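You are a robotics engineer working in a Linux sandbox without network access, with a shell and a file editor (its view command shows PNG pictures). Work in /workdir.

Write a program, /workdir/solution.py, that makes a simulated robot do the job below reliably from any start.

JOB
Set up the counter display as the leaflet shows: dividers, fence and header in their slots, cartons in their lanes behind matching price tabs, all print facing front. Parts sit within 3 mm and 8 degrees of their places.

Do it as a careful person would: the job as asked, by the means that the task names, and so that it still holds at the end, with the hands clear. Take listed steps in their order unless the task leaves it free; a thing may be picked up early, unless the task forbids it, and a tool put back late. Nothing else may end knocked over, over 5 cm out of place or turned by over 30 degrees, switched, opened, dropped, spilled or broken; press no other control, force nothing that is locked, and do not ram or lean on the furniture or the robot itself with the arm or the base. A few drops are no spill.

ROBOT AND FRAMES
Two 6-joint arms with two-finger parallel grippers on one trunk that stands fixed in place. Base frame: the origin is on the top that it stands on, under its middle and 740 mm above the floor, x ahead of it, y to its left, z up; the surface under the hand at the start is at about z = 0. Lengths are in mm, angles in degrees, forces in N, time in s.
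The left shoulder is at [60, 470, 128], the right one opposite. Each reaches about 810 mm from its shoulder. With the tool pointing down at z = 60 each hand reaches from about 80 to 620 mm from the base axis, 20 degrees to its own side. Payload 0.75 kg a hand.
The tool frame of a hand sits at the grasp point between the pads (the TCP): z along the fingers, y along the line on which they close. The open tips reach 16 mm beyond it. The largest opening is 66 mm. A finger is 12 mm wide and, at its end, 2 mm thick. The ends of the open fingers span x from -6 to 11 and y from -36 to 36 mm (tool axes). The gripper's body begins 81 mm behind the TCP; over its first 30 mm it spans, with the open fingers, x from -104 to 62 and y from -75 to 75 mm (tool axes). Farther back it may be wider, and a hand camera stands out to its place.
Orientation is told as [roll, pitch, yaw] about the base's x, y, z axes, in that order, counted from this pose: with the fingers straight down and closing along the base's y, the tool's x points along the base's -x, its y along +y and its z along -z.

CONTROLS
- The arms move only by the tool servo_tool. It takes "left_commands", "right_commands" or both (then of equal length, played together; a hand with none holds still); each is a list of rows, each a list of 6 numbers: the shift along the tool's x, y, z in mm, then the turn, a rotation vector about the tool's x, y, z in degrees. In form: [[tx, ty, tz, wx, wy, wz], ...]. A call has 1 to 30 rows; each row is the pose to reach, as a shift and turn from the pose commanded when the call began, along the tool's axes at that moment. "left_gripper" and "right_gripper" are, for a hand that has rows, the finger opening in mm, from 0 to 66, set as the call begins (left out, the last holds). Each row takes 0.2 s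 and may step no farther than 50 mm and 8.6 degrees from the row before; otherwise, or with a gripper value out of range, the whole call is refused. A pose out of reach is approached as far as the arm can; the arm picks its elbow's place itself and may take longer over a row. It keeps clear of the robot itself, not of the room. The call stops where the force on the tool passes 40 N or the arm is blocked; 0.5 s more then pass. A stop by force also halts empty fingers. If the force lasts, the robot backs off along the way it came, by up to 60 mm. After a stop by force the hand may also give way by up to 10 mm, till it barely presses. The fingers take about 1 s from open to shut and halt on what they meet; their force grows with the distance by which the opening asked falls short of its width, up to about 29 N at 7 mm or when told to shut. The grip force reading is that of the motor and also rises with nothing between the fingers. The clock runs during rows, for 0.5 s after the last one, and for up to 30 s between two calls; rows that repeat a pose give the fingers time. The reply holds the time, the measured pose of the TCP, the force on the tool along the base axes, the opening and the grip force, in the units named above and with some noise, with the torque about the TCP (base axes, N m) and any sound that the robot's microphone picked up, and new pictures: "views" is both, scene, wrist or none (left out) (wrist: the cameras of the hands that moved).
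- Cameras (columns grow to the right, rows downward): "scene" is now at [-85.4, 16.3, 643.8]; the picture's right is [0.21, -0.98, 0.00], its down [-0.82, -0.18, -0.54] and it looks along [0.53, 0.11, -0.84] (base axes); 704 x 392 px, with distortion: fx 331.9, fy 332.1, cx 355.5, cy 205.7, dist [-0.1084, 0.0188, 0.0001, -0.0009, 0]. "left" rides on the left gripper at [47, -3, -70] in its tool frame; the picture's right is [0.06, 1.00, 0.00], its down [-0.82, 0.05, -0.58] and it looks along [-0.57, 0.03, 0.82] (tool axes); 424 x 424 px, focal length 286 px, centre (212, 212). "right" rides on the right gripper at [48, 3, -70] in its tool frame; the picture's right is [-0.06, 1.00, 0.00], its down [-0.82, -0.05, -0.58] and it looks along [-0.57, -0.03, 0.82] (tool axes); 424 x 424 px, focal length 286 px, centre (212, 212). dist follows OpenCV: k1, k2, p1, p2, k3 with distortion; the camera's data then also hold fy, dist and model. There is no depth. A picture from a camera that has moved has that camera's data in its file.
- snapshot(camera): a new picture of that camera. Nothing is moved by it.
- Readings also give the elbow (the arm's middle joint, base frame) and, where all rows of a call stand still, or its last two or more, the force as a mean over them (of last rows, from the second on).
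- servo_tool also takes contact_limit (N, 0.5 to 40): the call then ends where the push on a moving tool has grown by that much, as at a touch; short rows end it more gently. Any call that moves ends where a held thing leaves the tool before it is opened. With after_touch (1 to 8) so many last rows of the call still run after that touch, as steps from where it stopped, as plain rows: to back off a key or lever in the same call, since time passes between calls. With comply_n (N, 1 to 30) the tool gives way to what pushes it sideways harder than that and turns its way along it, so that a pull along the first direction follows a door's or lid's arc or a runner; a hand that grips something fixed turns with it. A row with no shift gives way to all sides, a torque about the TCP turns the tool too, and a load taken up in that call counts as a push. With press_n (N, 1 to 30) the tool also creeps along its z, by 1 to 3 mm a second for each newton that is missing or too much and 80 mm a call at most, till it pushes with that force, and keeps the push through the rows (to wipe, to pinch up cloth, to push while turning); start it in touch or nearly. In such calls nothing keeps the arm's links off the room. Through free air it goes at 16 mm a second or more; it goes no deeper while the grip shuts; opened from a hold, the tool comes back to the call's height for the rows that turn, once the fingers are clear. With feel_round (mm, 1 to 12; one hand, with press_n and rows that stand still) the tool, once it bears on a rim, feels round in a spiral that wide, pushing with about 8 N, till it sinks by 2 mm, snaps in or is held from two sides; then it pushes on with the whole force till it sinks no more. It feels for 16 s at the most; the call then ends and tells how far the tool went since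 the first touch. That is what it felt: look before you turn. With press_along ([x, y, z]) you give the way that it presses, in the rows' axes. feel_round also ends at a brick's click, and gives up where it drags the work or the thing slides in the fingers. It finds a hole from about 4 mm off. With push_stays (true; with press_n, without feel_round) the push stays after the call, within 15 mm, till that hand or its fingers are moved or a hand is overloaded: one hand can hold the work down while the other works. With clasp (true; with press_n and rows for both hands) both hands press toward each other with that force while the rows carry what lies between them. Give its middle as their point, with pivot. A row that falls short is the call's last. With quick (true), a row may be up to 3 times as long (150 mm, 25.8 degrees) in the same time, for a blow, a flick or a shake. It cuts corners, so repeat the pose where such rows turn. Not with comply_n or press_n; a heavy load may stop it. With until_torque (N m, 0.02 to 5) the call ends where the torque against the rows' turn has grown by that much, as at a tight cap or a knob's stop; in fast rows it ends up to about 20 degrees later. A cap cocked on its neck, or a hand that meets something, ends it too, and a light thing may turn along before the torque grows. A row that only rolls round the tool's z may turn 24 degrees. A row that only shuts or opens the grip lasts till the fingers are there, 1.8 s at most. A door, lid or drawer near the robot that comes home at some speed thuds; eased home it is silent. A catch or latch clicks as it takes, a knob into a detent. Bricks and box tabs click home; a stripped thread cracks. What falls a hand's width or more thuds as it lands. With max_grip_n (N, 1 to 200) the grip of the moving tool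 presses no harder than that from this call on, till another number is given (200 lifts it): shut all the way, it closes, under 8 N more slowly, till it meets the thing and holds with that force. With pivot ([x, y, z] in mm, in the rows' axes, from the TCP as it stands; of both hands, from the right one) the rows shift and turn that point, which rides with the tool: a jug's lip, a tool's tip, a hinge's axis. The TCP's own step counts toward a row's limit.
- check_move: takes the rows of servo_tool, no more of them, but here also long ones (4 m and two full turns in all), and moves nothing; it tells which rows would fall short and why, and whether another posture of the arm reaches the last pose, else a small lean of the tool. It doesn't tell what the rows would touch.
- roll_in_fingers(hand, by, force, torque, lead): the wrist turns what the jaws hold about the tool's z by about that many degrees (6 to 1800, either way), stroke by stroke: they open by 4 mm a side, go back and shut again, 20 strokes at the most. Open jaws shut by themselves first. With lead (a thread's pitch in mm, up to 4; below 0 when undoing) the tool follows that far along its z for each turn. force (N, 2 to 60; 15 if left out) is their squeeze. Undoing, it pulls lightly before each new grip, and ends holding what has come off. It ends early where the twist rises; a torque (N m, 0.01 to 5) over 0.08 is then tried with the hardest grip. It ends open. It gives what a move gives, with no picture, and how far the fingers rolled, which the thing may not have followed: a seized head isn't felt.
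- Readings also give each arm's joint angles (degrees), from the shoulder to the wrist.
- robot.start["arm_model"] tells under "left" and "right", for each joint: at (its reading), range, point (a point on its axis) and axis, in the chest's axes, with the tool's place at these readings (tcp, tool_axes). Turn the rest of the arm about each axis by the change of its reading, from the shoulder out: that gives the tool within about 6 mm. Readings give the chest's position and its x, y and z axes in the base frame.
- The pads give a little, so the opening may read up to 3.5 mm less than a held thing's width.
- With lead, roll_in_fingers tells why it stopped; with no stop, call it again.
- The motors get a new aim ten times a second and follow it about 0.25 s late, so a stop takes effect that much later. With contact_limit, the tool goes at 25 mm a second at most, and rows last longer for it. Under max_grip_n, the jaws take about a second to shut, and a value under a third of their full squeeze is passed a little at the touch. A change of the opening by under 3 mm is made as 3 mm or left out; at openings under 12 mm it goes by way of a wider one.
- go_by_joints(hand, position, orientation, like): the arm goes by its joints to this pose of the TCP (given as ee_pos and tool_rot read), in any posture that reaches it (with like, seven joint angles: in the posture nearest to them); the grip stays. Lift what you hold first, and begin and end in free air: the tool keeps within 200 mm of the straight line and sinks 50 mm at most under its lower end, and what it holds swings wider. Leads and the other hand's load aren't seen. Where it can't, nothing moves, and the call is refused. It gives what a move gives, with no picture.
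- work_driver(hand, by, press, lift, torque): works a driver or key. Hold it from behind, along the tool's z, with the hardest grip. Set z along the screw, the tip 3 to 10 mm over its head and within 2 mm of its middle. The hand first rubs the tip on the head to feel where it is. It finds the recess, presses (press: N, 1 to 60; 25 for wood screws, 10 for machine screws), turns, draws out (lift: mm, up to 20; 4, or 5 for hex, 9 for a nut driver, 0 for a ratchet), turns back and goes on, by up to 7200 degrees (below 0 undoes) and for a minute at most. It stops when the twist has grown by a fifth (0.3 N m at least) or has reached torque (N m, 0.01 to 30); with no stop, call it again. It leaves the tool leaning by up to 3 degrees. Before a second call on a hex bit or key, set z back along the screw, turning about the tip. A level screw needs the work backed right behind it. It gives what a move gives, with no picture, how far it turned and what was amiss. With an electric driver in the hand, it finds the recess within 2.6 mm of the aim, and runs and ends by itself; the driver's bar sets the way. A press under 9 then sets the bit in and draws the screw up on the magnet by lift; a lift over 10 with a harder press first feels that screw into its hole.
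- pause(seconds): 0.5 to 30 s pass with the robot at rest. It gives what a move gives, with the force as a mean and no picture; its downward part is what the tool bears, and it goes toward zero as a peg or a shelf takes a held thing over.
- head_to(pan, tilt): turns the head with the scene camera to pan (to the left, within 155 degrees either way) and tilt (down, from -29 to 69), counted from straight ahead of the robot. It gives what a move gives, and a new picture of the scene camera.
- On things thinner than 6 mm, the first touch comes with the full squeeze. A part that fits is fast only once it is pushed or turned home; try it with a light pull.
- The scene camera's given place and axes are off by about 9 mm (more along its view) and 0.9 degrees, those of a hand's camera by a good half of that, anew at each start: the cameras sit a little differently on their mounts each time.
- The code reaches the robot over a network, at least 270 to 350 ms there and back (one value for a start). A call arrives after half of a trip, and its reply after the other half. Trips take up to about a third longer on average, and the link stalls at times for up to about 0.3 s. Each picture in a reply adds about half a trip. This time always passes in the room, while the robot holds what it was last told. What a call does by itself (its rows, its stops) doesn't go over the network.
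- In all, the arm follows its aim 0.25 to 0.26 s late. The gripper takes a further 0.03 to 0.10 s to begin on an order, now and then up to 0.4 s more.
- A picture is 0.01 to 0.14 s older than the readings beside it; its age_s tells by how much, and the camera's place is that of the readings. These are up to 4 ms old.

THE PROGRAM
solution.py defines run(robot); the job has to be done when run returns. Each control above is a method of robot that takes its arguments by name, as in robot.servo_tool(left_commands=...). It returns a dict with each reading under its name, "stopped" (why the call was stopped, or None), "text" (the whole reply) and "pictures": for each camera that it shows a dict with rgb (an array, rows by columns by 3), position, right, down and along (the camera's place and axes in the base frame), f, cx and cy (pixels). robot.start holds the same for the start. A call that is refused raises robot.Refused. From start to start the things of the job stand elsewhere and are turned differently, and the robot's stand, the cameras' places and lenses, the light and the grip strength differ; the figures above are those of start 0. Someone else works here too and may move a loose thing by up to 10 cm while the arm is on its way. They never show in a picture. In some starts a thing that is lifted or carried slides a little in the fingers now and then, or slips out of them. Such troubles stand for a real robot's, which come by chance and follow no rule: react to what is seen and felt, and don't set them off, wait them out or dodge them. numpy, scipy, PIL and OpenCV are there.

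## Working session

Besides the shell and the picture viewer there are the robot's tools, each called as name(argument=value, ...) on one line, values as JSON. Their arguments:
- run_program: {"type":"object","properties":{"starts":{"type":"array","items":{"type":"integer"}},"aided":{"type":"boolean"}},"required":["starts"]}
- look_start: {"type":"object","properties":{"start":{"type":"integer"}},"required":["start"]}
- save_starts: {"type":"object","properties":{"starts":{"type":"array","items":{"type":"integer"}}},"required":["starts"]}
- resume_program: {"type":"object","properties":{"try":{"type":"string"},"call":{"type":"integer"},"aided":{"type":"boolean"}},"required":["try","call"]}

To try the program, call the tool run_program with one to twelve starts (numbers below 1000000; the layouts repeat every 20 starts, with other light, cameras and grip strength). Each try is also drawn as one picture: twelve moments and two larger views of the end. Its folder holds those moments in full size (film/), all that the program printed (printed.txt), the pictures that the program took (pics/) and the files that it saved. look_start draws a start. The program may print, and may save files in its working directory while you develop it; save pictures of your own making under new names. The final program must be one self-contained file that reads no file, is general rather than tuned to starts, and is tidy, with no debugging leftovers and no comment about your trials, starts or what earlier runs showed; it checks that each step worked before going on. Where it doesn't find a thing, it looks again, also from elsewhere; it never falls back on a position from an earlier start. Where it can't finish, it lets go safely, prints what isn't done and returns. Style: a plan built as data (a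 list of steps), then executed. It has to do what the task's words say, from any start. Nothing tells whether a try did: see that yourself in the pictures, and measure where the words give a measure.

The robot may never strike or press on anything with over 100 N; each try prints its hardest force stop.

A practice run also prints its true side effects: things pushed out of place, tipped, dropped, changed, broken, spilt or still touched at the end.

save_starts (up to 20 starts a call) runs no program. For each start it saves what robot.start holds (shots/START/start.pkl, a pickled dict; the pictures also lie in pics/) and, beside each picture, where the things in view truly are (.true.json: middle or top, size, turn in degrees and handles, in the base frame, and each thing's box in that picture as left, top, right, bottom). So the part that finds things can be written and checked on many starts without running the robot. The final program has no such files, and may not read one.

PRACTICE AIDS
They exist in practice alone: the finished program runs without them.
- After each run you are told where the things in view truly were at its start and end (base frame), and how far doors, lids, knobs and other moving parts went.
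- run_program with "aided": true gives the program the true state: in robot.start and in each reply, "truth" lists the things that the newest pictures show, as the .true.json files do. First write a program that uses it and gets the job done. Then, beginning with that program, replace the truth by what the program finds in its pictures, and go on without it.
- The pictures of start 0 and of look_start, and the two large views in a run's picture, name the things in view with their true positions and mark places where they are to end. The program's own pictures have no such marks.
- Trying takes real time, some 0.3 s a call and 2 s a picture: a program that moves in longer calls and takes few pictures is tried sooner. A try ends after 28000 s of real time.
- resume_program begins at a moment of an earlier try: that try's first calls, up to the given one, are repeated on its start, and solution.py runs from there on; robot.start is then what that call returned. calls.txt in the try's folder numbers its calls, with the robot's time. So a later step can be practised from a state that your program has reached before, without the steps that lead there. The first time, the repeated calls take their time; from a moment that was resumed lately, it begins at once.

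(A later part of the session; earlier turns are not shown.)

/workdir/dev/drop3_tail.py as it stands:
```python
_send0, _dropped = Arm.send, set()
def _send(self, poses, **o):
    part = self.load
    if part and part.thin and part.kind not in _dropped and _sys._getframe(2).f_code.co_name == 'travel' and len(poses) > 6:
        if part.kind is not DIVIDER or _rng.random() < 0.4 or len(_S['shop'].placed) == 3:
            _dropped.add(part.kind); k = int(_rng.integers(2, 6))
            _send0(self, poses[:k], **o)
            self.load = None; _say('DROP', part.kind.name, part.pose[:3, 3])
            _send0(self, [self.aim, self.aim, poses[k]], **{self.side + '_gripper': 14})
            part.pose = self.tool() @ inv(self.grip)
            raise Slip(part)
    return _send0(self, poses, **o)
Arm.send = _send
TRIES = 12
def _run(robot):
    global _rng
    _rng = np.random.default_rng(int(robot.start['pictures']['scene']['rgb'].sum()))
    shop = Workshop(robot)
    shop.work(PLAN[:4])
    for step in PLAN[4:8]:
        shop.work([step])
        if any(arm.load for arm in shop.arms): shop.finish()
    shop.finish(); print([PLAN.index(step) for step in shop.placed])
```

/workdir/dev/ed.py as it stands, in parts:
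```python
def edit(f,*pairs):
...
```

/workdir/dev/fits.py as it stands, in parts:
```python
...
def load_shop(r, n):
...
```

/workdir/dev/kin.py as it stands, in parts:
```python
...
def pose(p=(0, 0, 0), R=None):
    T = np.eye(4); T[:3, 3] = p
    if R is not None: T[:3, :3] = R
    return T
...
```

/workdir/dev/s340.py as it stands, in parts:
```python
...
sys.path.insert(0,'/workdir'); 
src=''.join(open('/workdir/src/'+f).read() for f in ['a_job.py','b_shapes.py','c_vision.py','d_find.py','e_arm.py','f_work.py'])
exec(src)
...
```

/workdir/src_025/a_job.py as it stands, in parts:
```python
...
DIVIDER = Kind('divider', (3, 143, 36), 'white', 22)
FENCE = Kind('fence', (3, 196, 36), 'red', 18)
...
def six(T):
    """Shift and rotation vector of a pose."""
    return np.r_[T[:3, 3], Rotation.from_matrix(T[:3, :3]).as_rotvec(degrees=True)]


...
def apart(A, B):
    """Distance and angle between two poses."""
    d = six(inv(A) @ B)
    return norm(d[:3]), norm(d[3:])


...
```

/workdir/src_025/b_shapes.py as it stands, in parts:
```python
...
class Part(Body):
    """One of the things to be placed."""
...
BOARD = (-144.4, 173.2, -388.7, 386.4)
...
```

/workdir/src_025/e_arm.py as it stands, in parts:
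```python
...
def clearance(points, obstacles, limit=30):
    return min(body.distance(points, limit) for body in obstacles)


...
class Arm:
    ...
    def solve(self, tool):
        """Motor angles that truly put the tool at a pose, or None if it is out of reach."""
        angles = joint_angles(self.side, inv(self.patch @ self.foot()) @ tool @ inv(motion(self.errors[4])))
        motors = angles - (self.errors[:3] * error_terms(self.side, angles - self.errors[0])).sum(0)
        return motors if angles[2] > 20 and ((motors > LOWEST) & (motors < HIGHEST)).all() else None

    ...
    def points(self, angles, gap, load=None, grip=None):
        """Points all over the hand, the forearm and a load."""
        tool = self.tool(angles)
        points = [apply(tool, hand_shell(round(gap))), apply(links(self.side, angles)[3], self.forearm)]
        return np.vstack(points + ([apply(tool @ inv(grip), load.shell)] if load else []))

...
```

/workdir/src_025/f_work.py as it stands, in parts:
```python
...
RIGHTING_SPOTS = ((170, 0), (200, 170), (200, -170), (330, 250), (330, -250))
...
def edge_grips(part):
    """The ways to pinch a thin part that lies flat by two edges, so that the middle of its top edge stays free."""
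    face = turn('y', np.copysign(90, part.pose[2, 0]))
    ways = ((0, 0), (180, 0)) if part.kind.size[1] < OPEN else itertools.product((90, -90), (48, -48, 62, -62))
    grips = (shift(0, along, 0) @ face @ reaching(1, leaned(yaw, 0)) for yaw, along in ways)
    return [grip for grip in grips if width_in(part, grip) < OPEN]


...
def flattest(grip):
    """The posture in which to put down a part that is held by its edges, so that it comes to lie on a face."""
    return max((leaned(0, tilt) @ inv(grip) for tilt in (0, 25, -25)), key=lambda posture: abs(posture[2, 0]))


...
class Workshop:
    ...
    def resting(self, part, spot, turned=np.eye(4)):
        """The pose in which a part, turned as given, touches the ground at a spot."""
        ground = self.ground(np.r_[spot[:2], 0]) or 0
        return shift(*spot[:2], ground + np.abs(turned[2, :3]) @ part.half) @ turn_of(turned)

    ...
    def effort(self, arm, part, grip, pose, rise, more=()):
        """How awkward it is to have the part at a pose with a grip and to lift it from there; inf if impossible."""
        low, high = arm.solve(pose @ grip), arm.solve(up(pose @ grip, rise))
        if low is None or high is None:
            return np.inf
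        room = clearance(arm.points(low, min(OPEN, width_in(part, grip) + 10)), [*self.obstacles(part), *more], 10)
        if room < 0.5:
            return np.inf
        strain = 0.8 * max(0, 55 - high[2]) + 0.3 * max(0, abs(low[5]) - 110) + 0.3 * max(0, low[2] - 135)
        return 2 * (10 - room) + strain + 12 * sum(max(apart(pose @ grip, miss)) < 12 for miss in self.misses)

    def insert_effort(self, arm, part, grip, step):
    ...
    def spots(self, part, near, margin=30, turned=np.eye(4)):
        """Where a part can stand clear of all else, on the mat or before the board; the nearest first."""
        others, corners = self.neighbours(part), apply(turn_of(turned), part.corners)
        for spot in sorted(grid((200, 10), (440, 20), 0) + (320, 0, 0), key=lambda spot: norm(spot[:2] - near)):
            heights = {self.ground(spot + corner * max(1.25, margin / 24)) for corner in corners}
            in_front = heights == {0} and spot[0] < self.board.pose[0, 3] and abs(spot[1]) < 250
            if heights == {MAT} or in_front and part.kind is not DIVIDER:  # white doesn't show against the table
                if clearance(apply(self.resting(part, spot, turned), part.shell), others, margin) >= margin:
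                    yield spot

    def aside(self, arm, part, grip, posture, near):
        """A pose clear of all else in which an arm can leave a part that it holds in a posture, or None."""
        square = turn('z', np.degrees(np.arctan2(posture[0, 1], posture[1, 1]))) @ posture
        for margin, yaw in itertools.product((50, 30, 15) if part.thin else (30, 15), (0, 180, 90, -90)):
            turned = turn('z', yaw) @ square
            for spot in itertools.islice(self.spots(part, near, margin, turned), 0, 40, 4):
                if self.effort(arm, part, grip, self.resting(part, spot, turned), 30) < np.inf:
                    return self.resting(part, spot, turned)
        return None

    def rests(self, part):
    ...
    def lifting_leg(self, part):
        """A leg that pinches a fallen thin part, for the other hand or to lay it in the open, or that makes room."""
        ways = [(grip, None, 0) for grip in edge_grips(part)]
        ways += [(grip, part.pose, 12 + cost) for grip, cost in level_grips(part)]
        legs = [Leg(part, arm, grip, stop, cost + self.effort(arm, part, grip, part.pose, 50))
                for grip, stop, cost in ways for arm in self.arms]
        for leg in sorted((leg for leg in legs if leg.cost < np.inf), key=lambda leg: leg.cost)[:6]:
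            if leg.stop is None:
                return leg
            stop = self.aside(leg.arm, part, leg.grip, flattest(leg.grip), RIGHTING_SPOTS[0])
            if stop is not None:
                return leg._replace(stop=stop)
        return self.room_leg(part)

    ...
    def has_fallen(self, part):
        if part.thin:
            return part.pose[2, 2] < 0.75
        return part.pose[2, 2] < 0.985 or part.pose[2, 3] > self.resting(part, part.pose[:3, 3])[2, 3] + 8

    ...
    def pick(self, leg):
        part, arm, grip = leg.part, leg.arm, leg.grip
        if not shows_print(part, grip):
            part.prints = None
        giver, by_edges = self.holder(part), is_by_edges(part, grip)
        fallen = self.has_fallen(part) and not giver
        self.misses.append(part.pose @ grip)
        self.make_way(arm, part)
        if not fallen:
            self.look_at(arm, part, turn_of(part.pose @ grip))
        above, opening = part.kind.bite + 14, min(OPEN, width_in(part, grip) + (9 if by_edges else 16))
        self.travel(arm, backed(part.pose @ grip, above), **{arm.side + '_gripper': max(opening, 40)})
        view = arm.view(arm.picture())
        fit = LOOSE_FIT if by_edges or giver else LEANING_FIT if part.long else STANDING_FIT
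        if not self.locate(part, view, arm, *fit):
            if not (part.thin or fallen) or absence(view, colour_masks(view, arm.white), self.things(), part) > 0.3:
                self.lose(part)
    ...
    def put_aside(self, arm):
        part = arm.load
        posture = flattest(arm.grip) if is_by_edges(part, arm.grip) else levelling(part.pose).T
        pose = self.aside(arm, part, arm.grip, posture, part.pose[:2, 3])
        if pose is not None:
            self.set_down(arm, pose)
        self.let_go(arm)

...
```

```bash
cd /workdir/dev && cat fits.py | head -40; ./tr 26.349 150 | grep -n -i -E "setback|trying|no way|stop|pick|lifting|leg" | tail -50; ls $(ls -d /workdir/*/*026*349* 2>/dev/null | head -1) | head -30
```

```text
from lib import *
def run_dir(r): return glob.glob("/workdir/runs/%03d_start%s" % (int(str(r).split(".")[0]), (str(r).split(".") + ["*"])[1]))[0]
OLD = {(150,146,130):'table',(62,80,106):'mat',(160,122,75):'wood',(215,215,208):'white',(86,90,92):'grey',(48,48,46):'black'}
OLD = {k: COLOURS[v] for k, v in OLD.items()}
def tags(r): return [(int(m[0]), m[1], m[2]) for m in __import__('re').findall(r'#(\d+) (?:cam|body) (\w+) (.*)', open(run_dir(r) + '/trace.txt').read())]
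def pics(r, side, n=99):
    out = []
    for f in sorted(glob.glob(run_dir(r) + f'/pics/*_{side}.json'))[1:n + 1]:
        p = json.load(open(f)); p['rgb'] = cv2.imread(f[:-4] + 'png')[..., ::-1]; out.append(p)
    return out
def load_fit(r, k):
    d = pickle.load(open(f'{run_dir(r)}/fits/{k:03d}.pkl', 'rb'))
    views = []
    for v in d['views']:
        V = View.__new__(View); V.pose, V.focal, V.centre = v['pose'], v['focal'], v['centre']
        V.image = cv2.imdecode(v['png'], 1).astype(np.float32); V.free = np.unpackbits(v['free'])[:V.image[..., 0].size].reshape(V.image.shape[:2]); views.append(V)
    bodies = []
    for b in d['bodies']:
        if b['kind']: B = Part([k for k in SURVEY_ORDER if k.name == b['kind']][0], b['pose'])
        else:
            B = Body.__new__(Body); B.low, B.high, B.colours, B.pose = b['low'], b['high'], np.array([OLD.get(tuple(c), c) for c in b['colours']], float), b['pose']
        bodies.append(B)
    return d, views, bodies, [bodies[i] for i in d['target']]
def load_shop(r, n):
    seen = {}
    def build(o):
        if isinstance(o, dict) and '_class' in o:
            if id(o) not in seen:
                cls = globals()[o['_class']]; seen[id(o)] = x = cls.__new__(cls)
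                x.__dict__.update({k: build(v) for k, v in o.items() if k != '_class'})
            return seen[id(o)]
        if isinstance(o, tuple) and len(o) == 2 and isinstance(o[0], str) and o[0] == 'Step': return PLAN[o[1]]
        if isinstance(o, tuple) and len(o) == 2 and isinstance(o[0], str) and o[0] == 'Kind': return [k for k in SURVEY_ORDER if k.name == o[1]][0]
        if isinstance(o, (list, tuple)): return type(o)(build(x) for x in o)
        if isinstance(o, dict): return {build(k): build(v) for k, v in o.items()}
        return o
    w = build(pickle.load(open(f'{run_dir(r)}/shop{n}.pkl', 'rb'))); w.robot = type('R', (), dict(start=shot(0)[0]))
    return w
96:[150 392s] LEG divider ('right', 'final', 8, 'yaw -90 tilt -20') cpu 40
101:[162 421s] PICKED divider right 2.0 False
132:[204 540s] SETBACK the right hand met something on its way down
147:[232 629s] PICKED divider right 32.0 False
164:[270 749s] PICKED divider right 35.5 True
166:[271 756s] LEG divider ('left', 'final', 15, 'yaw 90 tilt 38') cpu 67
171:[282 784s] PICKED divider left 2.0 False
194:[310 865s] LEG fence ('right', 'final', 11, 'yaw 90 tilt -0') cpu 76
199:[321 889s] PICKED fence right 2.0 False
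201:[323 893s] SETBACK the fence slipped out of the fingers
214:[350 974s] REPLY {'stopped': 'stopped in row 8 (right hand): the force on the tool passed its limit at 49 N (the readings are from after the stop); th
215:[350 974s] SETBACK the right arm stopped: stopped in row 8 (right hand): the force on the tool passed its limit at 49 N (the readings are from after t
228:[376 1053s] REPLY {'stopped': 'stopped in row 8 (right hand): the force on the tool passed its limit at 47 N (the readings are from after the stop); t
229:[376 1053s] SETBACK the right arm stopped: stopped in row 8 (right hand): the force on the tool passed its limit at 47 N (the readings are from after 
242:[404 1143s] SETBACK the right hand met something on its way down
255:[432 1235s] REPLY {'stopped': 'stopped in row 8 (right hand): the force on the tool passed its limit at 52 N (the readings are from after the stop); t
256:[432 1235s] SETBACK the right arm stopped: stopped in row 8 (right hand): the force on the tool passed its limit at 52 N (the readings are from after 
268:[456 1313s] REPLY {'stopped': 'stopped in row 8 (right hand): the force on the tool passed its limit at 53 N (the readings are from after the stop); t
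269:[456 1313s] SETBACK the right arm stopped: stopped in row 8 (right hand): the force on the tool passed its limit at 53 N (the readings are from after 
281:[480 1389s] REPLY {'stopped': 'stopped in row 8 (right hand): the force on the tool passed its limit at 52 N (the readings are from after the stop); t
282:[480 1389s] SETBACK the right arm stopped: stopped in row 8 (right hand): the force on the tool passed its limit at 52 N (the readings are from after 
294:[504 1468s] SETBACK the right hand met something on its way down
309:[533 1557s] PICKED fence right 35.5 False
320:[554 1626s] SETBACK no way to grip the fallen fence
329:[571 1689s] SETBACK no way to grip the fallen fence
338:[588 1751s] SETBACK no way to grip the fallen fence
342:[591 1762s] LEG purple tab ('left', 'final', 14, 'yaw -90 tilt -0') cpu 164
345:[593 1769s] LEG purple tab ('left', 'final', 14, 'yaw -90 tilt -0') cpu 165
350:[602 1790s] PICKED purple tab left 2.0 False
352:[604 1794s] SETBACK the purple tab slipped out of the fingers
366:[634 1889s] PICKED purple tab left 31.6 False
382:[669 1996s] PICKED purple tab left 31.6 False
397:[700 2082s] PICKED purple tab left 37.4 True
399:[703 2097s] LEG purple tab ('right', 'final', 10, 'yaw 90 tilt -20') cpu 192
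404:[716 2123s] PICKED purple tab right 2.0 False
427:[741 2190s] LEG teal tab ('left', 'final', 13, 'yaw -90 tilt -0') cpu 203
430:[743 2197s] LEG teal tab ('left', 'final', 13, 'yaw -90 tilt -0') cpu 204
435:[755 2224s] PICKED teal tab left 2.0 False
437:[757 2227s] SETBACK the teal tab slipped out of the fingers
445:[780 2292s] LEG teal tab ('left', 'final', 16, 'yaw -90 tilt -0') cpu 210
450:[789 2315s] PICKED teal tab left 2.0 False
484:[820 2385s] LEG orange tab ('left', 'final', 18, 'yaw -90 tilt 20') cpu 218
487:[822 2392s] LEG orange tab ('left', 'final', 18, 'yaw -90 tilt 20') cpu 219
492:[831 2414s] PICKED orange tab left 2.0 False
494:[833 2418s] SETBACK the orange tab slipped out of the fingers
509:[865 2514s] PICKED orange tab left 37.4 False
525:[898 2625s] PICKED orange tab left 31.6 False
541:[930 2720s] PICKED orange tab left 37.4 True
545:[934 2739s] LEG orange tab ('right', 'final', 12, 'yaw 90 tilt -10') cpu 248
550:[944 2763s] PICKED orange tab right 2.0 False
calls.txt
film
film.png
fits
pics
printed.txt
shop135.pkl
shop184.pkl
shop204.pkl
shop209.pkl
shop240.pkl
shop287.pkl
shop310.pkl
shop323.pkl
shop331.pkl
shop35.pkl
shop350.pkl
shop357.pkl
shop376.pkl
shop384.pkl
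shop404.pkl
shop411.pkl
shop432.pkl
shop437.pkl
shop456.pkl
shop461.pkl
shop480.pkl
shop485.pkl
shop504.pkl
shop509.pkl
```

```bash
cd /workdir && cat src/e_arm.py
```

```text
# ---------------------------------------------------------------------------------------------------------- arms

SHOULDERS = {'left': (60, 470, 128), 'right': (60, -470, 128)}
DOWN = turn('y', 180)  # the tool pointing down, with its camera toward the robot
JOINT_AXES = 'zyyzyz'  # waist, shoulder, elbow, forearm roll, wrist pitch, wrist roll
LOWEST, HIGHEST = np.array([-150, -85, 29, -100, 18, -168]), np.array([150, 65, 160, 100, 121, 168])
PLAY = np.array([0.16, 0.7, 0.3, 0.08, 0.08, 0.08])  # by how much a moving joint trails its command
WRIST = np.array([0, 0, -200])  # where its three axes meet, in the tool frame
OPEN = 66
FOREARM = [(-35, 35, -35, 35, -300, 30, 'black')]

# How far off an arm may be: joint zeros, joint gains, sag under weight, the pose of its foot and of its hand.
DOUBT = np.array([[3] * 6, [0.01] * 6, [0.01, 0.1, 0.2, 0.3, 0.2, 0.01], [20, 20, 1.5, 0.3, 0.3, 1],
                  [0.7, 0.7, 0.7, 0.3, 0.3, 0.3]])


def links(side, angles):
    """Poses of the six joints and of the tool."""
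    poses = [shift(*SHOULDERS[side])]
    for axis, angle, offset in zip(JOINT_AXES, angles, (0, 0, (60, 0, 300), (0, 0, 300), 0, 0)):
        poses.append((poses[-1] @ shift(*offset) if offset else poses[-1]) @ turn(axis, angle))
    return poses[1:] + [poses[-1] @ shift(*-WRIST)]


def joint_angles(side, tool):
    """Angles that put the tool at a pose, or stretch the arm toward it."""
    x, y, z = apply(tool, WRIST) - SHOULDERS[side]
    upper, crank = np.hypot(60, 300), np.arctan2(60, 300)
    reach = np.clip(norm([x, y, z]), 10, upper + 299.999)
    bend = np.arccos((reach ** 2 - upper ** 2 - 300 ** 2) / (600 * upper))
    lean = np.arctan2(np.hypot(x, y), z) - np.arccos((reach ** 2 + upper ** 2 - 300 ** 2) / (2 * upper * reach))
    waist, shoulder, elbow = np.degrees([np.arctan2(y, x), lean - crank, bend + crank])
    M = inv(turn('z', waist) @ turn('y', shoulder + elbow)) @ tool
    wrist = np.arctan2(M[1, 2], M[0, 2]), np.arccos(M[2, 2].clip(-1, 1)), np.arctan2(M[2, 1], -M[2, 0])
    return np.array([waist, shoulder, elbow, *np.degrees(wrist)])


def error_terms(side, angles):
    """What each joint's zero, gain and sag are multiplied by."""
    poses = links(side, angles)
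    centres = np.array([(poses[1] + poses[2]) / 2, (poses[2] + poses[3]) / 2, poses[5] @ shift(0, 0, 80)])[:, :3, 3]
    torques = [np.cross((centres[first:] - T[:3, 3]).sum(0), (0, 0, -0.009)) @ T[:3, 'xyz'.index(axis)]
               for T, axis, first in zip(poses, JOINT_AXES, (0, 0, 1, 1, 2, 2))]
    return np.array([np.ones(6), angles - (0, 15, 80, 0, 80, 0), torques])


@lru_cache
def hand_shell(gap):
    return Body(hand_boxes(gap), np.eye(4)).shell


def clearance(points, obstacles, limit=30):
    return min(body.distance(points, limit) for body in obstacles)


def width_in(part, grip):
    return part.kind.size[np.abs(grip[:3, 1]).argmax()]


class Arm:
    """One arm: its motors, a model of its errors learnt from pictures, and what it holds."""

    def __init__(self, robot, side):
        self.robot, self.side = robot, side
        self.inward = -1 if side == 'left' else 1
        self.parking = shift(260, -420 * self.inward, 240) @ DOWN
        self.note(robot.start)
        self.aim = self.reading  # the pose last commanded
        self.slack = np.zeros(6)  # command less reading, for joints in the middle of their play
        self.told_mount = self.mount = inv(self.reading) @ camera_pose(robot.start['pictures'][side])
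        self.errors = np.zeros_like(DOUBT)
        self.patch = np.eye(4)  # what the model left over at the last sighting
        self.sightings = []
        self.white = None  # how its camera shows white
        self.load, self.grip = None, None  # the part held, and the tool's pose in that part's frame
        self.forearm = Body(FOREARM, np.eye(4)).shell

    def note(self, reply):
        roll, pitch, yaw = reply[self.side + '_tool_rot']
        self.reading = shift(*reply[self.side + '_ee_pos']) @ turn('z', yaw) @ turn('y', pitch) @ turn('x', roll) @ DOWN
        self.angles = joint_angles(self.side, self.reading)
        self.gap, self.force = reply[self.side + '_finger_gap'], np.array(reply[self.side + '_ft_force'])

    # The model of its errors

    def foot(self):
        return shift(*SHOULDERS[self.side]) @ motion(self.errors[3]) @ inv(shift(*SHOULDERS[self.side]))

    def tool(self, angles=None):
        """Where the tool truly is at these motor angles, or now."""
        angles = self.angles if angles is None else angles
        angles = angles + (self.errors[:3] * error_terms(self.side, angles)).sum(0)
        return self.patch @ self.foot() @ links(self.side, angles)[-1] @ motion(self.errors[4])

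    def solve(self, tool):
        """Motor angles that truly put the tool at a pose, or None if it is out of reach."""
        angles = joint_angles(self.side, inv(self.patch @ self.foot()) @ tool @ inv(motion(self.errors[4])))
        motors = angles - (self.errors[:3] * error_terms(self.side, angles - self.errors[0])).sum(0)
        return motors if angles[2] > 20 and ((motors > LOWEST) & (motors < HIGHEST)).all() else None

    def learn(self, angles, tool, information):
        """Fits the model to all sightings of the tool; information is that of this one, in the tool's axes."""
        spread = inv(information + 1e-4 * np.eye(6)) + np.diag([0.3, 0.3, 0.3, 0.1, 0.1, 0.1]) ** 2
        self.sightings.append((angles, error_terms(self.side, angles), tool, inv(spread)))
        for _ in range(3 if len(self.sightings) < 12 else 1):
            normal, pull = np.diag(DOUBT.ravel() ** -2), -self.errors.ravel() / DOUBT.ravel() ** 2
            foot, hand = self.foot(), motion(self.errors[4])
            for motors, terms, seen, weight in self.sightings:
                poses = foot @ links(self.side, motors + (self.errors[:3] * terms).sum(0))
                back = inv(poses[-1] @ hand)
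                turns = [(back @ T, 'xyz'.index(axis)) for T, axis in zip(poses, JOINT_AXES)]
                base = back @ foot @ shift(*SHOULDERS[self.side])
                turns += [(base, axis) for axis in range(3)]
                axes, points = (np.array([T[:3, axis if k else 3] for T, axis in turns]) for k in (1, 0))
                spins = np.c_[np.radians(np.cross(points, axes)), axes].T
                slopes = np.hstack([*(spins[:, :6] * row for row in terms), np.r_[base[:3, :3], np.zeros((3, 3))],
                                    spins[:, 6:], np.eye(6)])
                miss = six(back @ seen)
                weight = weight / (1 + miss @ weight @ miss / 25) if len(self.sightings) > 12 else weight
                normal += slopes.T @ weight @ slopes
                pull += slopes.T @ weight @ miss
            self.errors += np.linalg.solve(normal, pull).reshape(DOUBT.shape)
        self.patch = motion(six(tool @ inv(self.tool(angles)) @ self.patch))

    # Its shape

    def bodies(self, angles=None):
        angles = self.angles if angles is None else angles
        return [Body(hand_boxes(self.gap), self.tool(angles)), Body(FOREARM, links(self.side, angles)[3])]

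    def points(self, angles, gap, load=None, grip=None):
        """Points all over the hand, the forearm and a load."""
        tool = self.tool(angles)
        points = [apply(tool, hand_shell(round(gap))), apply(links(self.side, angles)[3], self.forearm)]
        return np.vstack(points + ([apply(tool @ inv(grip), load.shell)] if load else []))

    def picture(self):
        picture = self.robot.snapshot(camera=self.side)['pictures'][self.side]
        self.reading = camera_pose(picture) @ inv(self.told_mount)
        self.angles = joint_angles(self.side, self.reading)
        return picture

    def view(self, picture, angles=None):
        """A picture of the hand's camera, placed where the model has that camera."""
        view = View(picture, self.tool(angles) @ self.mount)
        hide_fingers(view, self.mount, self.gap)
        return view

    def aimed(self, turned, point, distance):
        """The tool's pose, turned as given, from which its camera looks at a point."""
        return shift(*point - apply(turned @ self.mount, np.array([0, 0, distance]))) @ turned

    # Its moves

    def send(self, poses, **options):
        """Commands tool poses, as the motors read them, row by row."""
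        while poses:
            rows = [six(inv(self.aim) @ pose) for pose in poses[:30]]
            rows = list(itertools.takewhile(lambda row: norm(row[3:]) < 165, rows))
            try:
                reply = self.robot.servo_tool(**{self.side + '_commands': np.array(rows).tolist()}, **options)
            except self.robot.Refused as refusal:
                raise Setback(f'a move was refused: {refusal}')
            self.note(reply)
            self.aim, poses = poses[len(rows) - 1], poses[len(rows):]
            trouble = reply['stopped'] or next((key for key in reply if 'out of reach' in key), None)
            if trouble:
                self.aim = self.reading
            if self.load:
                part, part.pose = self.load, self.tool() @ inv(self.grip)
                if 'left the tool' in str(trouble) or self.gap < 0.3 * width_in(part, self.grip):
                    self.load = None
                    raise Slip(part)
            if trouble:
                raise Setback(f'the {self.side} arm stopped: {trouble}')

    def commands(self, waypoints, pace, ease=False):
        """Poses that lead the joints through waypoints at about pace mm a row, ahead of them by their play."""
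        poses, here = [], self.angles
        for there in waypoints:
            distance, angle = apart(links(self.side, here)[-1], links(self.side, there)[-1])
            count = max(distance / pace, angle / 7, np.abs(there - here).max() / 7) * (1.6 if ease else 1)
            shares = np.linspace(0, 1, int(count) + 2)[1:]
            shares = (1 - np.cos(np.pi * shares)) / 2 if ease else shares
            lead = self.slack + PLAY * np.clip((there - here) / 0.05, -1, 1)
            poses += [links(self.side, here + share * (there - here) + lead)[-1] for share in shares]
            here = there
        filled = [self.aim]
        for pose in poses:
            step = six(inv(filled[-1]) @ pose)
            count = int(max(norm(step[:3]) / 46, norm(step[3:]) / 8)) + 1
            filled += [filled[-1] @ motion(step * (i + 1) / count) for i in range(count)]
        return filled[1:]

    def move(self, waypoints, pace, ease=False, free=True, **options):
        """Goes through waypoints of motor angles; a move through free air also tells about the joints' slack."""
        before = ([self.angles] + waypoints)[-2]
        self.send(self.commands(waypoints, pace, ease), **options)
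        if free and norm(self.force) < 10:
            lead = joint_angles(self.side, self.aim) - self.angles - PLAY * np.sign(waypoints[-1] - before)
            self.slack += 0.5 * (lead - self.slack) * (np.abs(waypoints[-1] - before) > 0.05)

    def line(self, goal):
        """Waypoints along the straight way to a pose."""
        start = self.tool()
        step = six(inv(start) @ goal)
        count = int(norm(step[:3]) / 20) + 1
        waypoints = [self.solve(start @ motion(step * (i + 1) / count)) for i in range(count)]
        if any(angles is None for angles in waypoints):
            raise Setback(f"a place is out of the {self.side} arm's reach")
        return waypoints

    def glide(self, goal, pace=4.0, free=True):
        """Goes slowly and straight to a pose."""
        self.move(self.line(goal), pace, free=free)

    def settle(self, goal, within, tries=4):
        """Glides to a pose and corrects till the tool is within so much of it sideways."""
        for _ in range(tries):
            self.glide(goal, 3)
            off = (self.tool() - goal)[:3, 3]
            if off[2] > 3 and self.force[2] > 10:
                raise Setback(f'the {self.side} hand met something on its way down')
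            if np.hypot(*off[:2]) < within and abs(off[2]) < 1.5:
                return

    def feel(self, goal, quick, slow):
        """Creeps to a pose while the wrist sways by two rotation vectors, so that a part finds past a rim."""
        poses = self.commands(self.line(goal), max(apart(self.tool(), goal)[0], 0.1) / 59)
        shares = np.linspace(0, 1, len(poses))[:, None]
        turns = np.sin(42 * shares) * quick + np.sin(15.7 * shares) * slow
        turns *= np.minimum(0.4 + shares, 12 * (1 - shares)).clip(0, 1)
        self.send(list(poses @ shift(*WRIST) @ motion(np.c_[0 * turns, turns]) @ shift(*-WRIST)))

    def set_gap(self, gap, force=200, rows=1):
        self.send([self.aim] * rows, **{self.side + '_gripper': gap, 'max_grip_n': force})

    def raised(self, angles, height):
        """Motor angles with the tool straight above at a height, drawn in as far as the arm's reach needs."""
        tool = self.tool(angles)
        toward = np.r_[SHOULDERS[self.side][:2] - tool[:2, 3], 0]
        for share in np.arange(0, 0.4, 0.02):
            found = self.solve(shift(*share * toward) @ up(tool, height - tool[2, 3]))
            if found is not None:
                return found
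        return angles

    def unfold(self):
        """Rises by the joints, since rows cannot bring back an elbow that has gone past straight."""
        angles = self.raised(self.angles, max(240, self.reading[2, 3]))
        tool, mirrored = links(self.side, angles)[-1], angles * (self.inward, 1, 1, self.inward, 1, self.inward)
        orientation = Rotation.from_matrix((tool @ DOWN)[:3, :3]).as_euler('xyz', degrees=True)
        with suppress(self.robot.Refused):
            reply = self.robot.go_by_joints(hand=self.side, position=tool[:3, 3].tolist(),
                                            orientation=orientation.tolist(), like=np.insert(mirrored, 2, 0).tolist())
            self.note(reply)
            self.aim = self.reading if reply['stopped'] else tool

    def travel(self, goal, obstacles, margin=14, least=5, **options):
        """Goes to a pose by the lowest way that keeps the hand and its load clear, by the margin if it can."""
        start, end = self.angles, self.solve(goal)
        if end is None:
            raise Setback(f"a place is out of the {self.side} arm's reach")
        gap = max(self.gap, options.get(self.side + '_gripper', 0))

        def room(angles):
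            return clearance(self.points(angles, gap, self.load, self.grip), obstacles, margin)

        def tightest(a, b, need):
            count = int(max(apart(self.tool(a), self.tool(b))[0] / 14, np.abs(b - a).max() / 5)) + 2
            spare = 0
            for angles in np.linspace(a, b, count)[1:-1]:
                spare = min(spare, room(angles) - need)
                if spare < least - margin:
                    break
            return spare

        def ways():
            yield [start, end]
            top = max(self.tool(start)[2, 3], goal[2, 3])
            for rise in (0, 20, 45, 75, 110, 150, 200):
                yield [self.raised(start, top + rise), self.raised(end, top + rise)]
            a, b = (self.raised(angles, max(top, 220)) for angles in (start, end))
            for share in (0.7, 0.4):  # the wrist turns while the arm is swung outward
                yield [a, a * (share, 1, 1, 1, 1, 1), b * (share, 1, 1, 1, 1, 1), b]

        first, last, best = room(start) - 2, room(end) - 2, (-np.inf, None)
        for index, way in enumerate(ways()):
            near = index == 0 and apart(self.tool(start), goal)[0] < 80
            spare = min(*(tightest(a, b, min(first, last) if near else margin) for a, b in zip(way, way[1:])),
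                        tightest(start, way[0], first), tightest(way[-1], end, last))
            if spare > best[0]:
                best = spare, way + [end]
            if spare >= 0:
                break
        if best[0] < least - margin:
            raise Setback(f'no clear way for the {self.side} arm')
        waypoints = [b for a, b in zip([start] + best[1], best[1]) if np.abs(b - a).max() > 0.3] or [end]
        self.move(waypoints, 40, ease=True, **options)
```

```bash
cd /workdir/dev && cp -r ../src ../src_026 && python - <<'EOF'
from ed import edit
edit('f_work.py',
("""        return 2 * (10 - room) + strain + 12 * sum(max(apart(pose @ grip, miss)) < 12 for miss in self.misses)
""",
"""        misses = [apart(pose @ grip, miss) for miss in self.misses]
        return 2 * (10 - room) + strain + sum(24 if max(off) < 12 else 12 for off in misses if off[0] < 25)
"""),
('''    def aside(self, arm, part, grip, posture, near):
        """A pose clear of all else in which an arm can leave a part that it holds in a posture, or None."""
''','''    def asides(self, arm, part, grip, posture, near):
        """Poses clear of all else in which an arm can leave a part that it holds in a posture."""
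'''),
("""                    return self.resting(part, spot, turned)
        return None
""","""                    yield self.resting(part, spot, turned)
"""),
("""            stop = self.aside(leg.arm, part, leg.grip, flattest(leg.grip), RIGHTING_SPOTS[0])
            if stop is not None:
                return leg._replace(stop=stop)
""","""            for stop in self.asides(leg.arm, part, leg.grip, flattest(leg.grip), RIGHTING_SPOTS[0]):
                onward = itertools.product(self.arms, edge_grips(Part(part.kind, stop)))
                if any(self.effort(arm, part, grip, stop, 50) < np.inf for arm, grip in onward):
                    return leg._replace(stop=stop)
"""),
("""        pose = self.aside(arm, part, arm.grip, posture, part.pose[:2, 3])
""","""        pose = next(self.asides(arm, part, arm.grip, posture, part.pose[:2, 3]), None)
"""))
EOF
cd /workdir && ./build.sh "" && grep -n "aside" src/z_dev.py dev/dry*.py dev/drop3_tail.py | head; cd dev && cat lib.py | head -20 && python - <<'EOF'
from fits import *
import time
for n in (331,357,384,411,437,461,485,509):
    w=load_shop('26.349',n)
    p=[p for p in w.loose if p.kind is FENCE][0]
    if not w.has_fallen(p): print(n,'not fallen'); continue
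    t=time.time()
    leg=w.lifting_leg(p)
    print(n,len(w.misses),np.round(p.pose[:3,3]),leg.arm.side,np.round(leg.grip[:3,3]),round(leg.cost),None if leg.stop is None else np.round(six(leg.stop)),round(time.time()-t,1))
    print('   ',[(round(g[1,3]),a.side,round(w.effort(a,p,g,p.pose,50),0)) for g in edge_grips(p) for a in w.arms if w.effort(a,p,g,p.pose,50)<np.inf])
EOF
```

```text
2084 solution.py
import glob, pickle, sys, time, json, copy
exec(compile(''.join(open(f).read() for f in sorted(glob.glob('/workdir/src/[a-y]_*.py'))), 'main', 'exec'))
sys.path.insert(0, '/workdir/dev')
from util import sheet
np.set_printoptions(precision=2, suppress=True, linewidth=200)
def draw(v, bodies, wanted=None, scale=2, step=3):
    E = v.edges(bodies, wanted or bodies, step)
    im = cv2.resize(np.clip((v.image.clip(0) / 255.) ** 0.75 * 255 * np.where(v.free, 1, 0.6)[..., None], 0, 255).astype(np.uint8), None, fx=scale, fy=scale, interpolation=cv2.INTER_CUBIC)
    for u in E.pixels: cv2.circle(im, tuple((((u + 0.5) * scale - 0.5) * 8).round().astype(int)), 5, (0, 255, 0), -1, cv2.LINE_AA, 3)
    return im
NAMED={'lane divider':DIVIDER,'front fence':FENCE,'header panel':HEADER,'orange price tab':ORANGE_TAB,'teal price tab':TEAL_TAB,'purple price tab':PURPLE_TAB,'peg carton':PEGS,'straw carton':STRAWS,'tea light carton':LIGHTS}
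def true_parts(things):
    return [Part(NAMED[t['name']], shift(*t['centre']) @ turn('z', t['yaw'] + 90)) for t in things if t['name'] in NAMED]
def shot(s):
    d = pickle.load(open(f'/workdir/shots/{s}/start.pkl', 'rb'))
    return d, true_parts(json.load(open(f'/workdir/shots/{s}/pics/000_scene.true.json'))['things'])
331 not fallen
357 not fallen
384 not fallen
411 not fallen
437 not fallen
461 not fallen
485 not fallen
509 not fallen
```

```bash
cd /workdir/dev && python - <<'EOF'
from fits import *
import time
for n in (350,376,404,432,456,480,504,554):
    w=load_shop('26.349',n)
    p=[p for p in w.loose if p.kind is FENCE][0]
    if not w.has_fallen(p): print(n,'not fallen', np.round(six(p.pose))); continue
    t=time.time()
    try: leg=w.lifting_leg(p)
    except Setback as e: print(n,e); continue
    print(n,len(w.misses),np.round(p.pose[:3,3]),leg.arm.side,np.round(leg.grip[:3,3]),round(leg.cost),None if leg.stop is None else np.round(six(leg.stop)),round(time.time()-t,1))
    print('   ',[(round(g[1,3]),a.side,round(w.effort(a,p,g,p.pose,50),0)) for g in edge_grips(p) for a in w.arms if w.effort(a,p,g,p.pose,50)<np.inf])
EOF
./tr 26.349 200 | sed -n 201,245p
```

```text
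350 1 [ 218. -216.   14.] right [ 17. -59.   0.] 30 None 0.2
    [(-45, 'right', np.float64(42.0)), (-59, 'right', np.float64(30.0)), (-51, 'right', np.float64(40.0)), (-65, 'right', np.float64(39.0))]
376 2 [ 218. -217.   14.] right [17. 34.  0.] 49 [120.   0.  10.   4. -90.  -4.] 2.1
    [(51, 'right', np.float64(52.0)), (65, 'right', np.float64(51.0)), (45, 'right', np.float64(54.0)), (59, 'right', np.float64(54.0))]
404 3 [ 218. -218.   14.] right [19. 39. -0.] 52 [ 430.  100.   23. -125.    6. -125.] 2.7
    [(-45, 'right', np.float64(65.0)), (-59, 'right', np.float64(66.0)), (-51, 'right', np.float64(63.0)), (-65, 'right', np.float64(75.0))]
432 4 [ 218. -217.   14.] right [19. 39. -0.] 52 [ 430.  100.   23. -125.    6. -124.] 2.7
    [(-45, 'right', np.float64(78.0)), (-59, 'right', np.float64(78.0)), (-51, 'right', np.float64(87.0)), (-65, 'right', np.float64(87.0))]
456 5 [ 218. -216.   14.] right [ 17. -79.  -0.] 64 [420. -40.  21.   4. -90.  -4.] 3.9
    [(-45, 'right', np.float64(102.0)), (-59, 'right', np.float64(90.0)), (-51, 'right', np.float64(100.0)), (-65, 'right', np.float64(99.0))]
480 6 [ 218. -217.   14.] right [19. 39.  0.] 52 [ 430.  100.   22. -125.    6. -125.] 2.7
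    [(-45, 'right', np.float64(114.0)), (-59, 'right', np.float64(115.0)), (-51, 'right', np.float64(112.0)), (-65, 'right', np.float64(112.0))]
504 7 [ 218. -217.   14.] right [19. 39. -0.] 53 [ 430.  100.   23. -125.    6. -124.] 2.7
    [(-45, 'right', np.float64(126.0)), (-59, 'right', np.float64(115.0)), (-51, 'right', np.float64(124.0)), (-65, 'right', np.float64(112.0))]
554 no way to grip the fallen fence
[323 893s] SETBACK the fence slipped out of the fingers
[325 896s] glide left [1.4 -0.1 -1.1 0.0 0.2 0.1] F [-2.1 -0.1 -2.2]
[327 899s] glide right [0.2 -1.6 -1.0 -0.0 -0.0 -0.0] F [0.6 0.2 -2.5]
[331 908s] #134 body tray_in tray 0.8 392 moved [-0. 0.1 0. 0. 0. -0.0] at [288.1 12.0 17.6 0. 0. -0.0]
[331 908s] FORGET fence [202.4 -194.0 31.0] survey
[331 908s] #135 body add fence 0.3 35 moved [0.3 -1.8 0. -0. 0. -0.6] at [-73.4 -226.0 12.4 -0. 0. -0.6]
[346 960s] #136 body inspect fence 0.2 176 moved [-10.3 -3.2 -1.2 -0.0 0.5 0.1] at [-83.7 -229.2 11.1 -0.0 0.5 -0.4]
[346 960s] #137 fallen fence 0.9 6 [217.5 -217.7 14.2] [[0.0, -0.01, -1.0], [0.0, -1.0, 0.0], [-1.0, -0.0, -0.0]]
[346 960s] #138 body inspect fence 0.9 1005 moved [0.4 -0.9 0.1 0.5 -0.2 -0.0] at [-70.7 -228.6 -3.7 -127.0 0.7 127.4]
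[346 960s] faces [[0.0, 0.01, 1.0], [0.01, 1.0, -0.0], [-1.0, 0.01, 0.0]]
[346 960s] INSPECTED fence [217.3 -216.7 13.5] [[0.0, 0.0, 1.0], [0.01, 1.0, 0.0], [-1.0, 0.01, 0.0]]
[346 960s] LIFT fence right 17 True [17. -45. 0.] [-0. 0. 1.] 0
[348 968s] #139 body locate fence 1.0 209 moved [0.3 0.8 0.4 -0.4 -0.1 -0.0] at [-70.3 -227.8 -3.6 -0.6 -90.1 -0.0]
[350 974s] REPLY {'stopped': 'stopped in row 8 (right hand): the force on the tool passed its limit at 49 N (the readings are from after the stop); the commanded pose is now the measured one', 'stoppe
[350 974s] SETBACK the right arm stopped: stopped in row 8 (right hand): the force on the tool passed its limit at 49 N (the readings are from after the stop); the commanded pose is now the measured o
[352 977s] glide left [0.4 -0.4 -1.3 -0.0 0.2 0.0] F [-2.1 -0.2 -1.2]
[354 980s] glide right [2.0 0.5 6.3 0.7 -0.6 0.2] F [-0.6 1.3 -2.9]
[357 988s] #140 body tray_in tray 0.8 395 moved [-0. 0.1 0. 0. 0. -0.0] at [288.1 12.0 17.6 0. 0. -0.0]
[357 988s] FORGET fence [217.7 -215.9 13.9] survey
[357 988s] #141 body add fence 0.3 34 moved [0.8 -1.6 0. -0. 0. -0.5] at [-72.9 -225.8 12.4 -0. 0. -0.5]
[372 1040s] #142 body inspect fence 0.2 212 moved [-10.9 -3.1 -0.7 -0.2 -0.5 0.0] at [-83.8 -228.9 11.6 -0.2 -0.5 -0.5]
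[372 1040s] #143 fallen fence 0.9 6 [217.2 -217.0 14.7] [[-0.01, -0.0, 1.0], [-0.0, -1.0, -0.0], [1.0, -0.0, 0.0]]
[372 1040s] #144 body inspect fence 0.9 1023 moved [-0.7 -0.2 0.1 -0.1 -0.6 -0.3] at [-70.7 -228.6 -3.5 126.7 -0.0 127.1]
[372 1040s] faces [[-0.0, 0.01, 1.0], [-0.01, -1.0, 0.0], [1.0, -0.01, 0.0]]
[372 1040s] INSPECTED fence [217.4 -216.8 13.5] [[0.0, 0.0, 1.0], [-0.01, -1.0, 0.0], [1.0, -0.01, 0.0]]
[372 1040s] LIFT fence right 18 True [17. 59. 0.] [0. 0. -1.] 1
[374 1048s] #145 body locate fence 1.0 275 moved [-0.3 0.1 0.6 0.1 0.1 -0.] at [-70.3 -228.8 -3.4 126.8 -0.2 127.1]
[376 1053s] REPLY {'stopped': 'stopped in row 8 (right hand): the force on the tool passed its limit at 47 N (the readings are from after the stop); the commanded pose is now the measured one', 'stopp
[376 1053s] SETBACK the right arm stopped: stopped in row 8 (right hand): the force on the tool passed its limit at 47 N (the readings are from after the stop); the commanded pose is now the measured 
[378 1056s] glide left [0.6 -0.0 -0.7 0.0 0.1 0.0] F [-1.1 0.4 -3.]
[380 1060s] glide right [0.2 -1.0 0.4 0.4 -0.4 0.2] F [0. -0.7 -3.]
[384 1069s] #146 body tray_in tray 0.8 390 moved [0. 0.1 0. 0. 0. -0.0] at [288.1 12.0 17.6 0. 0. -0.0]
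[384 1069s] FORGET fence [217.7 -216.9 14.1] survey
[384 1069s] #147 body add fence 0.3 33 moved [0.8 -1.4 0. -0. 0. -0.6] at [-72.8 -225.7 12.4 -0. 0. -0.6]
[399 1120s] #148 body inspect fence 0.2 207 moved [-10.8 -3.0 -1.0 -0.4 -0.5 -0.0] at [-83.7 -228.6 11.3 -0.4 -0.5 -0.6]
[399 1120s] #149 fallen fence 0.9 6 [217.8 -217.5 14.4] [[0.06, -0.01, -1.0], [-0.01, -1.0, 0.0], [-1.0, 0.01, -0.0]]
[399 1120s] #150 body inspect fence 0.8 999 moved [0.4 -0.6 0.3 -0.0 -3.8 -0.3] at [-70.6 -228.7 -3.6 127.0 -0.7 -127.5]
[399 1120s] faces [[0.0, 0.01, 1.0], [0.01, 1.0, -0.0], [-1.0, 0.01, 0.0]]
[399 1120s] INSPECTED fence [217.5 -216.8 13.5] [[0.0, 0.0, 1.0], [0.01, 1.0, 0.0], [-1.0, 0.01, 0.0]]
[399 1120s] LIFT fence right 27 True [17. -65. 0.] [0. 0. -1.] 2
[402 1138s] #151 body locate fence 1.0 150 moved [0.0 -0.6 0.1 -0.3 -0.0 -0.1] at [-70.5 -229.3 -3.9 -0.6 -90.0 -0.1]
[404 1143s] SETBACK the right hand met something on its way down
[406 1146s] glide left [0.4 -0.5 -2.6 -0.0 0.2 0.1] F [-0.6 0.6 -1.6]
[408 1150s] glide right [-0.6 0.3 1.8 0.4 -0.1 0.3] F [0.1 -0.8 -1.4]
[411 1160s] #152 body tray_in tray 0.8 387 moved [0.0 0.1 0. -0. -0. -0.0] at [288.1 12.0 17.6 -0. -0. -0.0]
```

```bash
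cd /workdir/dev && python - <<'EOF'
from fits import *
w=load_shop('26.349',376)
p=[p for p in w.loose if p.kind is FENCE][0]
leg=w.lifting_leg(p); stop=leg.stop
def eff(w,p,stop): return [(round(g[1,3]),a.side,int(w.effort(a,p,g,stop,50)), a.solve(stop@g).round().tolist()) for g in edge_grips(Part(p.kind,stop)) for a in w.arms if w.effort(a,p,g,stop,50)<np.inf]
print(six(stop), eff(w,p,stop))
w=load_shop('26.349',554)
p=[p for p in w.loose if p.kind is FENCE][0]
print(six(p.pose), eff(w,p,p.pose), w.board.pose[:3,3], BOARD)
for g in edge_grips(p):
    for a in w.arms:
        q=a.solve(p.pose@g)
        print(round(g[1,3]), a.side, None if q is None else (q.round().tolist(), [round(clearance(a.points(q,45),[b],10),1) for b in (w.table,w.board,w.trunk,w.tray)]))
EOF
./tr 26.349 200 | sed -n 303,322p
```

```text
[120.     0.    10.4    4.07 -89.77  -4.06] [(51, 'right', 13, [83.0, 35.0, 76.0, -0.0, 63.0, -7.0]), (65, 'right', 11, [83.0, 37.0, 71.0, -0.0, 66.0, -7.0]), (45, 'left', 13, [-81.0, 27.0, 90.0, -1.0, 68.0, 9.0]), (59, 'left', 11, [-81.0, 24.0, 94.0, -1.0, 66.0, 10.0])]
[121.63  -0.76   1.5   -0.06  90.     0.06] [] [288.   12.   17.6] (-144.4, 173.2, -388.7, 386.4)
51 left None
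51 right ([83.0, 39.0, 70.0, -1.0, 70.0, -7.0], [np.float64(2.5), np.float64(-3.5), np.float64(8.3), 10])
-45 left None
-45 right ([81.0, 23.0, 100.0, -1.0, 57.0, -8.0], [np.float64(2.5), np.float64(-3.5), np.float64(8.4), 10])
65 left None
65 right ([83.0, 42.0, 65.0, -1.0, 72.0, -7.0], [np.float64(2.5), np.float64(-3.5), np.float64(8.3), 10])
-59 left None
-59 right ([81.0, 21.0, 103.0, -1.0, 55.0, -9.0], [np.float64(2.5), np.float64(-3.5), np.float64(8.4), 10])
45 left ([-81.0, 25.0, 96.0, -1.0, 59.0, 10.0], [np.float64(2.5), np.float64(-3.5), np.float64(8.3), 10])
45 right None
-51 left ([-82.0, 42.0, 66.0, -1.0, 72.0, 8.0], [np.float64(2.5), np.float64(-3.5), np.float64(8.4), 10])
-51 right None
59 left ([-80.0, 23.0, 100.0, -1.0, 57.0, 10.0], [np.float64(2.5), np.float64(-3.5), np.float64(8.3), 10])
59 right None
-65 left ([-82.0, 45.0, 60.0, -1.0, 75.0, 8.0], [np.float64(2.5), np.float64(-3.5), np.float64(8.4), 10])
-65 right None
[524 1531s] INSPECTED fence [217.6 -216.8 13.5] [[0.0, 0.0, 1.0], [0.01, 1.0, 0.0], [-1.0, 0.01, 0.0]]
[524 1531s] LIFT fence right 38 [120. 0. 10.0] [17.0 -67.9 0.] [0. -0. 1.] 7
[526 1543s] #181 body locate fence 0.9 212 moved [-0.0 0.0 0.1 -0.6 0.0 -0.0] at [-70.5 -228.6 -3.9 -0.8 -89.9 0.1]
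[530 1550s] settle right [0.5 -0.0 -0.2 -0.0 0.0 -0.2]
[531 1551s] glide right [0.1 0.9 1.2 -0.1 0.1 -0.1] F [0.1 1.5 8.2]
[533 1557s] glide right [1.3 1.8 -0.4 0.2 -0.1 0.0] F [1.1 1.3 -2.2]
[533 1557s] PICKED fence right 35.5 False
[536 1565s] glide right [0.6 -1.0 -3.2 -0.0 -0.2 -0.1] F [0.5 0.7 0.3]
[538 1569s] glide right [0.3 -0.3 -3.2 -0.1 -0.1 -0.1] F [0.4 0.4 -0.7]
[540 1574s] #182 body tray_in tray 0.8 387 moved [0.0 0.1 0. 0. -0. -0.0] at [288.1 12.0 17.6 0. -0. -0.0]
[540 1574s] FORGET fence [120.8 -1.0 10.0] survey
[540 1574s] #183 body add fence 0.3 31 moved [0.6 -1.3 -0. -0. 0. 0.0] at [-183.7 -13.1 0.4 -0. 0. 0.0]
[554 1626s] #184 body inspect fence 0.1 101 moved [0.2 0.4 -0.2 2.5 -3.1 -0.1] at [-183.4 -12.6 0.1 2.5 -3.1 -0.1]
[554 1626s] #185 fallen fence 0.8 4 [121.5 -1.1 2.8] [[0.15, -0.0, -0.9], [-0.0, -1.0, 0.0], [-0.99, 0.0, -0.1]]
[554 1626s] #186 body inspect fence 0.6 264 moved [2.6 -0.3 0.3 -0.2 -7.3 0.0] at [-166.5 -12.6 -17.4 128.4 -0.2 -125.7]
[554 1626s] faces [[0.02, -0.01, -1.0], [-0.0, 1.0, -0.0], [1.0, 0.0, 0.0]]
[554 1626s] INSPECTED fence [121.6 -0.7 1.5] [[0.0, 0.0, -1.0], [-0.0, 1.0, 0.0], [1.0, 0.0, 0.0]]
[554 1626s] SETBACK no way to grip the fallen fence
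[557 1637s] #187 body tray_in tray 0.8 385 moved [0.0 0.1 0. 0. -0. -0.0] at [288.1 12.0 17.6 0. -0. -0.0]
[557 1637s] FORGET fence [121.6 -0.7 1.5] survey
```

```bash
cd /workdir/dev && grep -n "long" ../src/b_shapes.py && python - <<'EOF'
from ed import edit
edit('f_work.py',
('''        """Where a part can stand clear of all else, on the mat or before the board; the nearest first."""
''','''        """Where a part can stand clear of all else, on the mat or, if short, before the board; the nearest first."""
'''),
("""in_front and part.kind is not DIVIDER:  # white doesn't show against the table
""","""in_front and not part.long:
"""))
EOF
cd /workdir && ./build.sh "" && cd dev && python - <<'EOF'
from fits import *
import time
for n in (350,376,404,432,456,480,504):
    w=load_shop('26.349',n)
    p=[p for p in w.loose if p.kind is FENCE][0]
    t=time.time()
    try: leg=w.lifting_leg(p)
    except Setback as e: print(n,e); continue
    print(n,len(w.misses),np.round(p.pose[:3,3]),leg.arm.side,np.round((p.pose@leg.grip)[:3,3]),round(leg.cost),None if leg.stop is None else np.round(six(leg.stop)),round(time.time()-t,1))
EOF
cat drop3_tail.py; sed -n 1,60p dryflat.py
```

```text
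23:        """Points along the boxes' edges: place, step along, the two faces' normals, box, way to a corner, length."""
29:                along = (np.arange(n) + 0.5) * length / n
33:                row[:, a], row[:, 13] = low[a] + along, np.minimum(along, along[::-1])
80:        self.thin, self.long = x < 3, y > 50
2084 solution.py
350 1 [ 218. -216.   14.] right [ 217. -275.   31.] 30 None 0.2
376 2 [ 218. -217.   14.] right [ 218. -251.   31.] 49 [430.   0.  22.   4. -90.  -4.] 2.0
404 3 [ 218. -218.   14.] right [ 218. -178.   33.] 52 [ 430.    0.   23. -125.    6. -125.] 2.3
432 4 [ 218. -217.   14.] right [ 218. -178.   32.] 52 [ 430.    0.   23. -125.    6. -124.] 2.4
456 5 [ 218. -216.   14.] right [ 217. -295.   31.] 64 [420.   0.  21.   4. -90.  -4.] 3.5
480 6 [ 218. -217.   14.] right [ 218. -178.   33.] 52 [ 430.    0.   22. -125.    6. -125.] 2.3
504 7 [ 218. -217.   14.] right [ 218. -178.   33.] 53 [ 430.    0.   23. -125.    6. -124.] 2.1
_send0, _dropped = Arm.send, set()
def _send(self, poses, **o):
    part = self.load
    if part and part.thin and part.kind not in _dropped and _sys._getframe(2).f_code.co_name == 'travel' and len(poses) > 6:
        if part.kind is not DIVIDER or _rng.random() < 0.4 or len(_S['shop'].placed) == 3:
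            _dropped.add(part.kind); k = int(_rng.integers(2, 6))
            _send0(self, poses[:k], **o)
            self.load = None; _say('DROP', part.kind.name, part.pose[:3, 3])
            _send0(self, [self.aim, self.aim, poses[k]], **{self.side + '_gripper': 14})
            part.pose = self.tool() @ inv(self.grip)
            raise Slip(part)
    return _send0(self, poses, **o)
Arm.send = _send
TRIES = 12
def _run(robot):
    global _rng
    _rng = np.random.default_rng(int(robot.start['pictures']['scene']['rgb'].sum()))
    shop = Workshop(robot)
    shop.work(PLAN[:4])
    for step in PLAN[4:8]:
        shop.work([step])
        if any(arm.load for arm in shop.arms): shop.finish()
    shop.finish(); print([PLAN.index(step) for step in shop.placed])
from dry import *
import dry
rng=np.random.default_rng(int(sys.argv[1]))
L['name_faces']=lambda part,*a: setattr(part,'pose',part.pose@turn('x',180*rng.integers(2)))
L['colour_masks']=lambda *a: None
for trial in range(int(sys.argv[2])):
    s=int(rng.choice([0,13,3,12])); W=dry.W=make(s); W.rows=0; W.ready=True; t=time.time(); LOG.clear()
    for a in W.arms: a.send([shift(260, -420 * a.inward, 240) @ DOWN])
    n=int(rng.choice([3,3,4,5,6,7]))
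    for st in PLAN[:n]:
        p=W.lying_about(st.kind)[-1]; p.pose=W.pose_of(st); p.rack=None; W.accept(p,st)
    st=PLAN[n]; p=W.lying_about(st.kind)[-1]; a,b=p.pose[:3,3],W.pose_of(st)[:3,3]; p.rack=None; yaw0=p.pose
    for k in range(2000):
        spot=a+rng.uniform(0,1)*(b-a)+rng.normal(0,15+k/20,3)
        p.pose=up(W.resting(p,spot,turn('z',rng.normal(0,15+k/20))@turn_of(yaw0)@turn('y',rng.choice([90,-90]))),0.1)
        if clearance(apply(p.pose,p.shell),W.obstacles(p),5)>0 and min(space_between(p,o) for o in W.things() if o not in (p,W.table,W.board))>0: break
    print('\nL%d'%s,p.kind.name[:4],six(inv(W.tray.pose)@p.pose)[:3].round(),end='')
    for k in range(5):
        if st in W.placed: break
        try: W.advance(st)
        except Setback as e: print(' !',e,end=''); W.recover(e)
    print(' ->','ok' if st in W.placed else 'FAILED','aa %.0f %.0fs'%(min(LOG),time.time()-t),end='')
```

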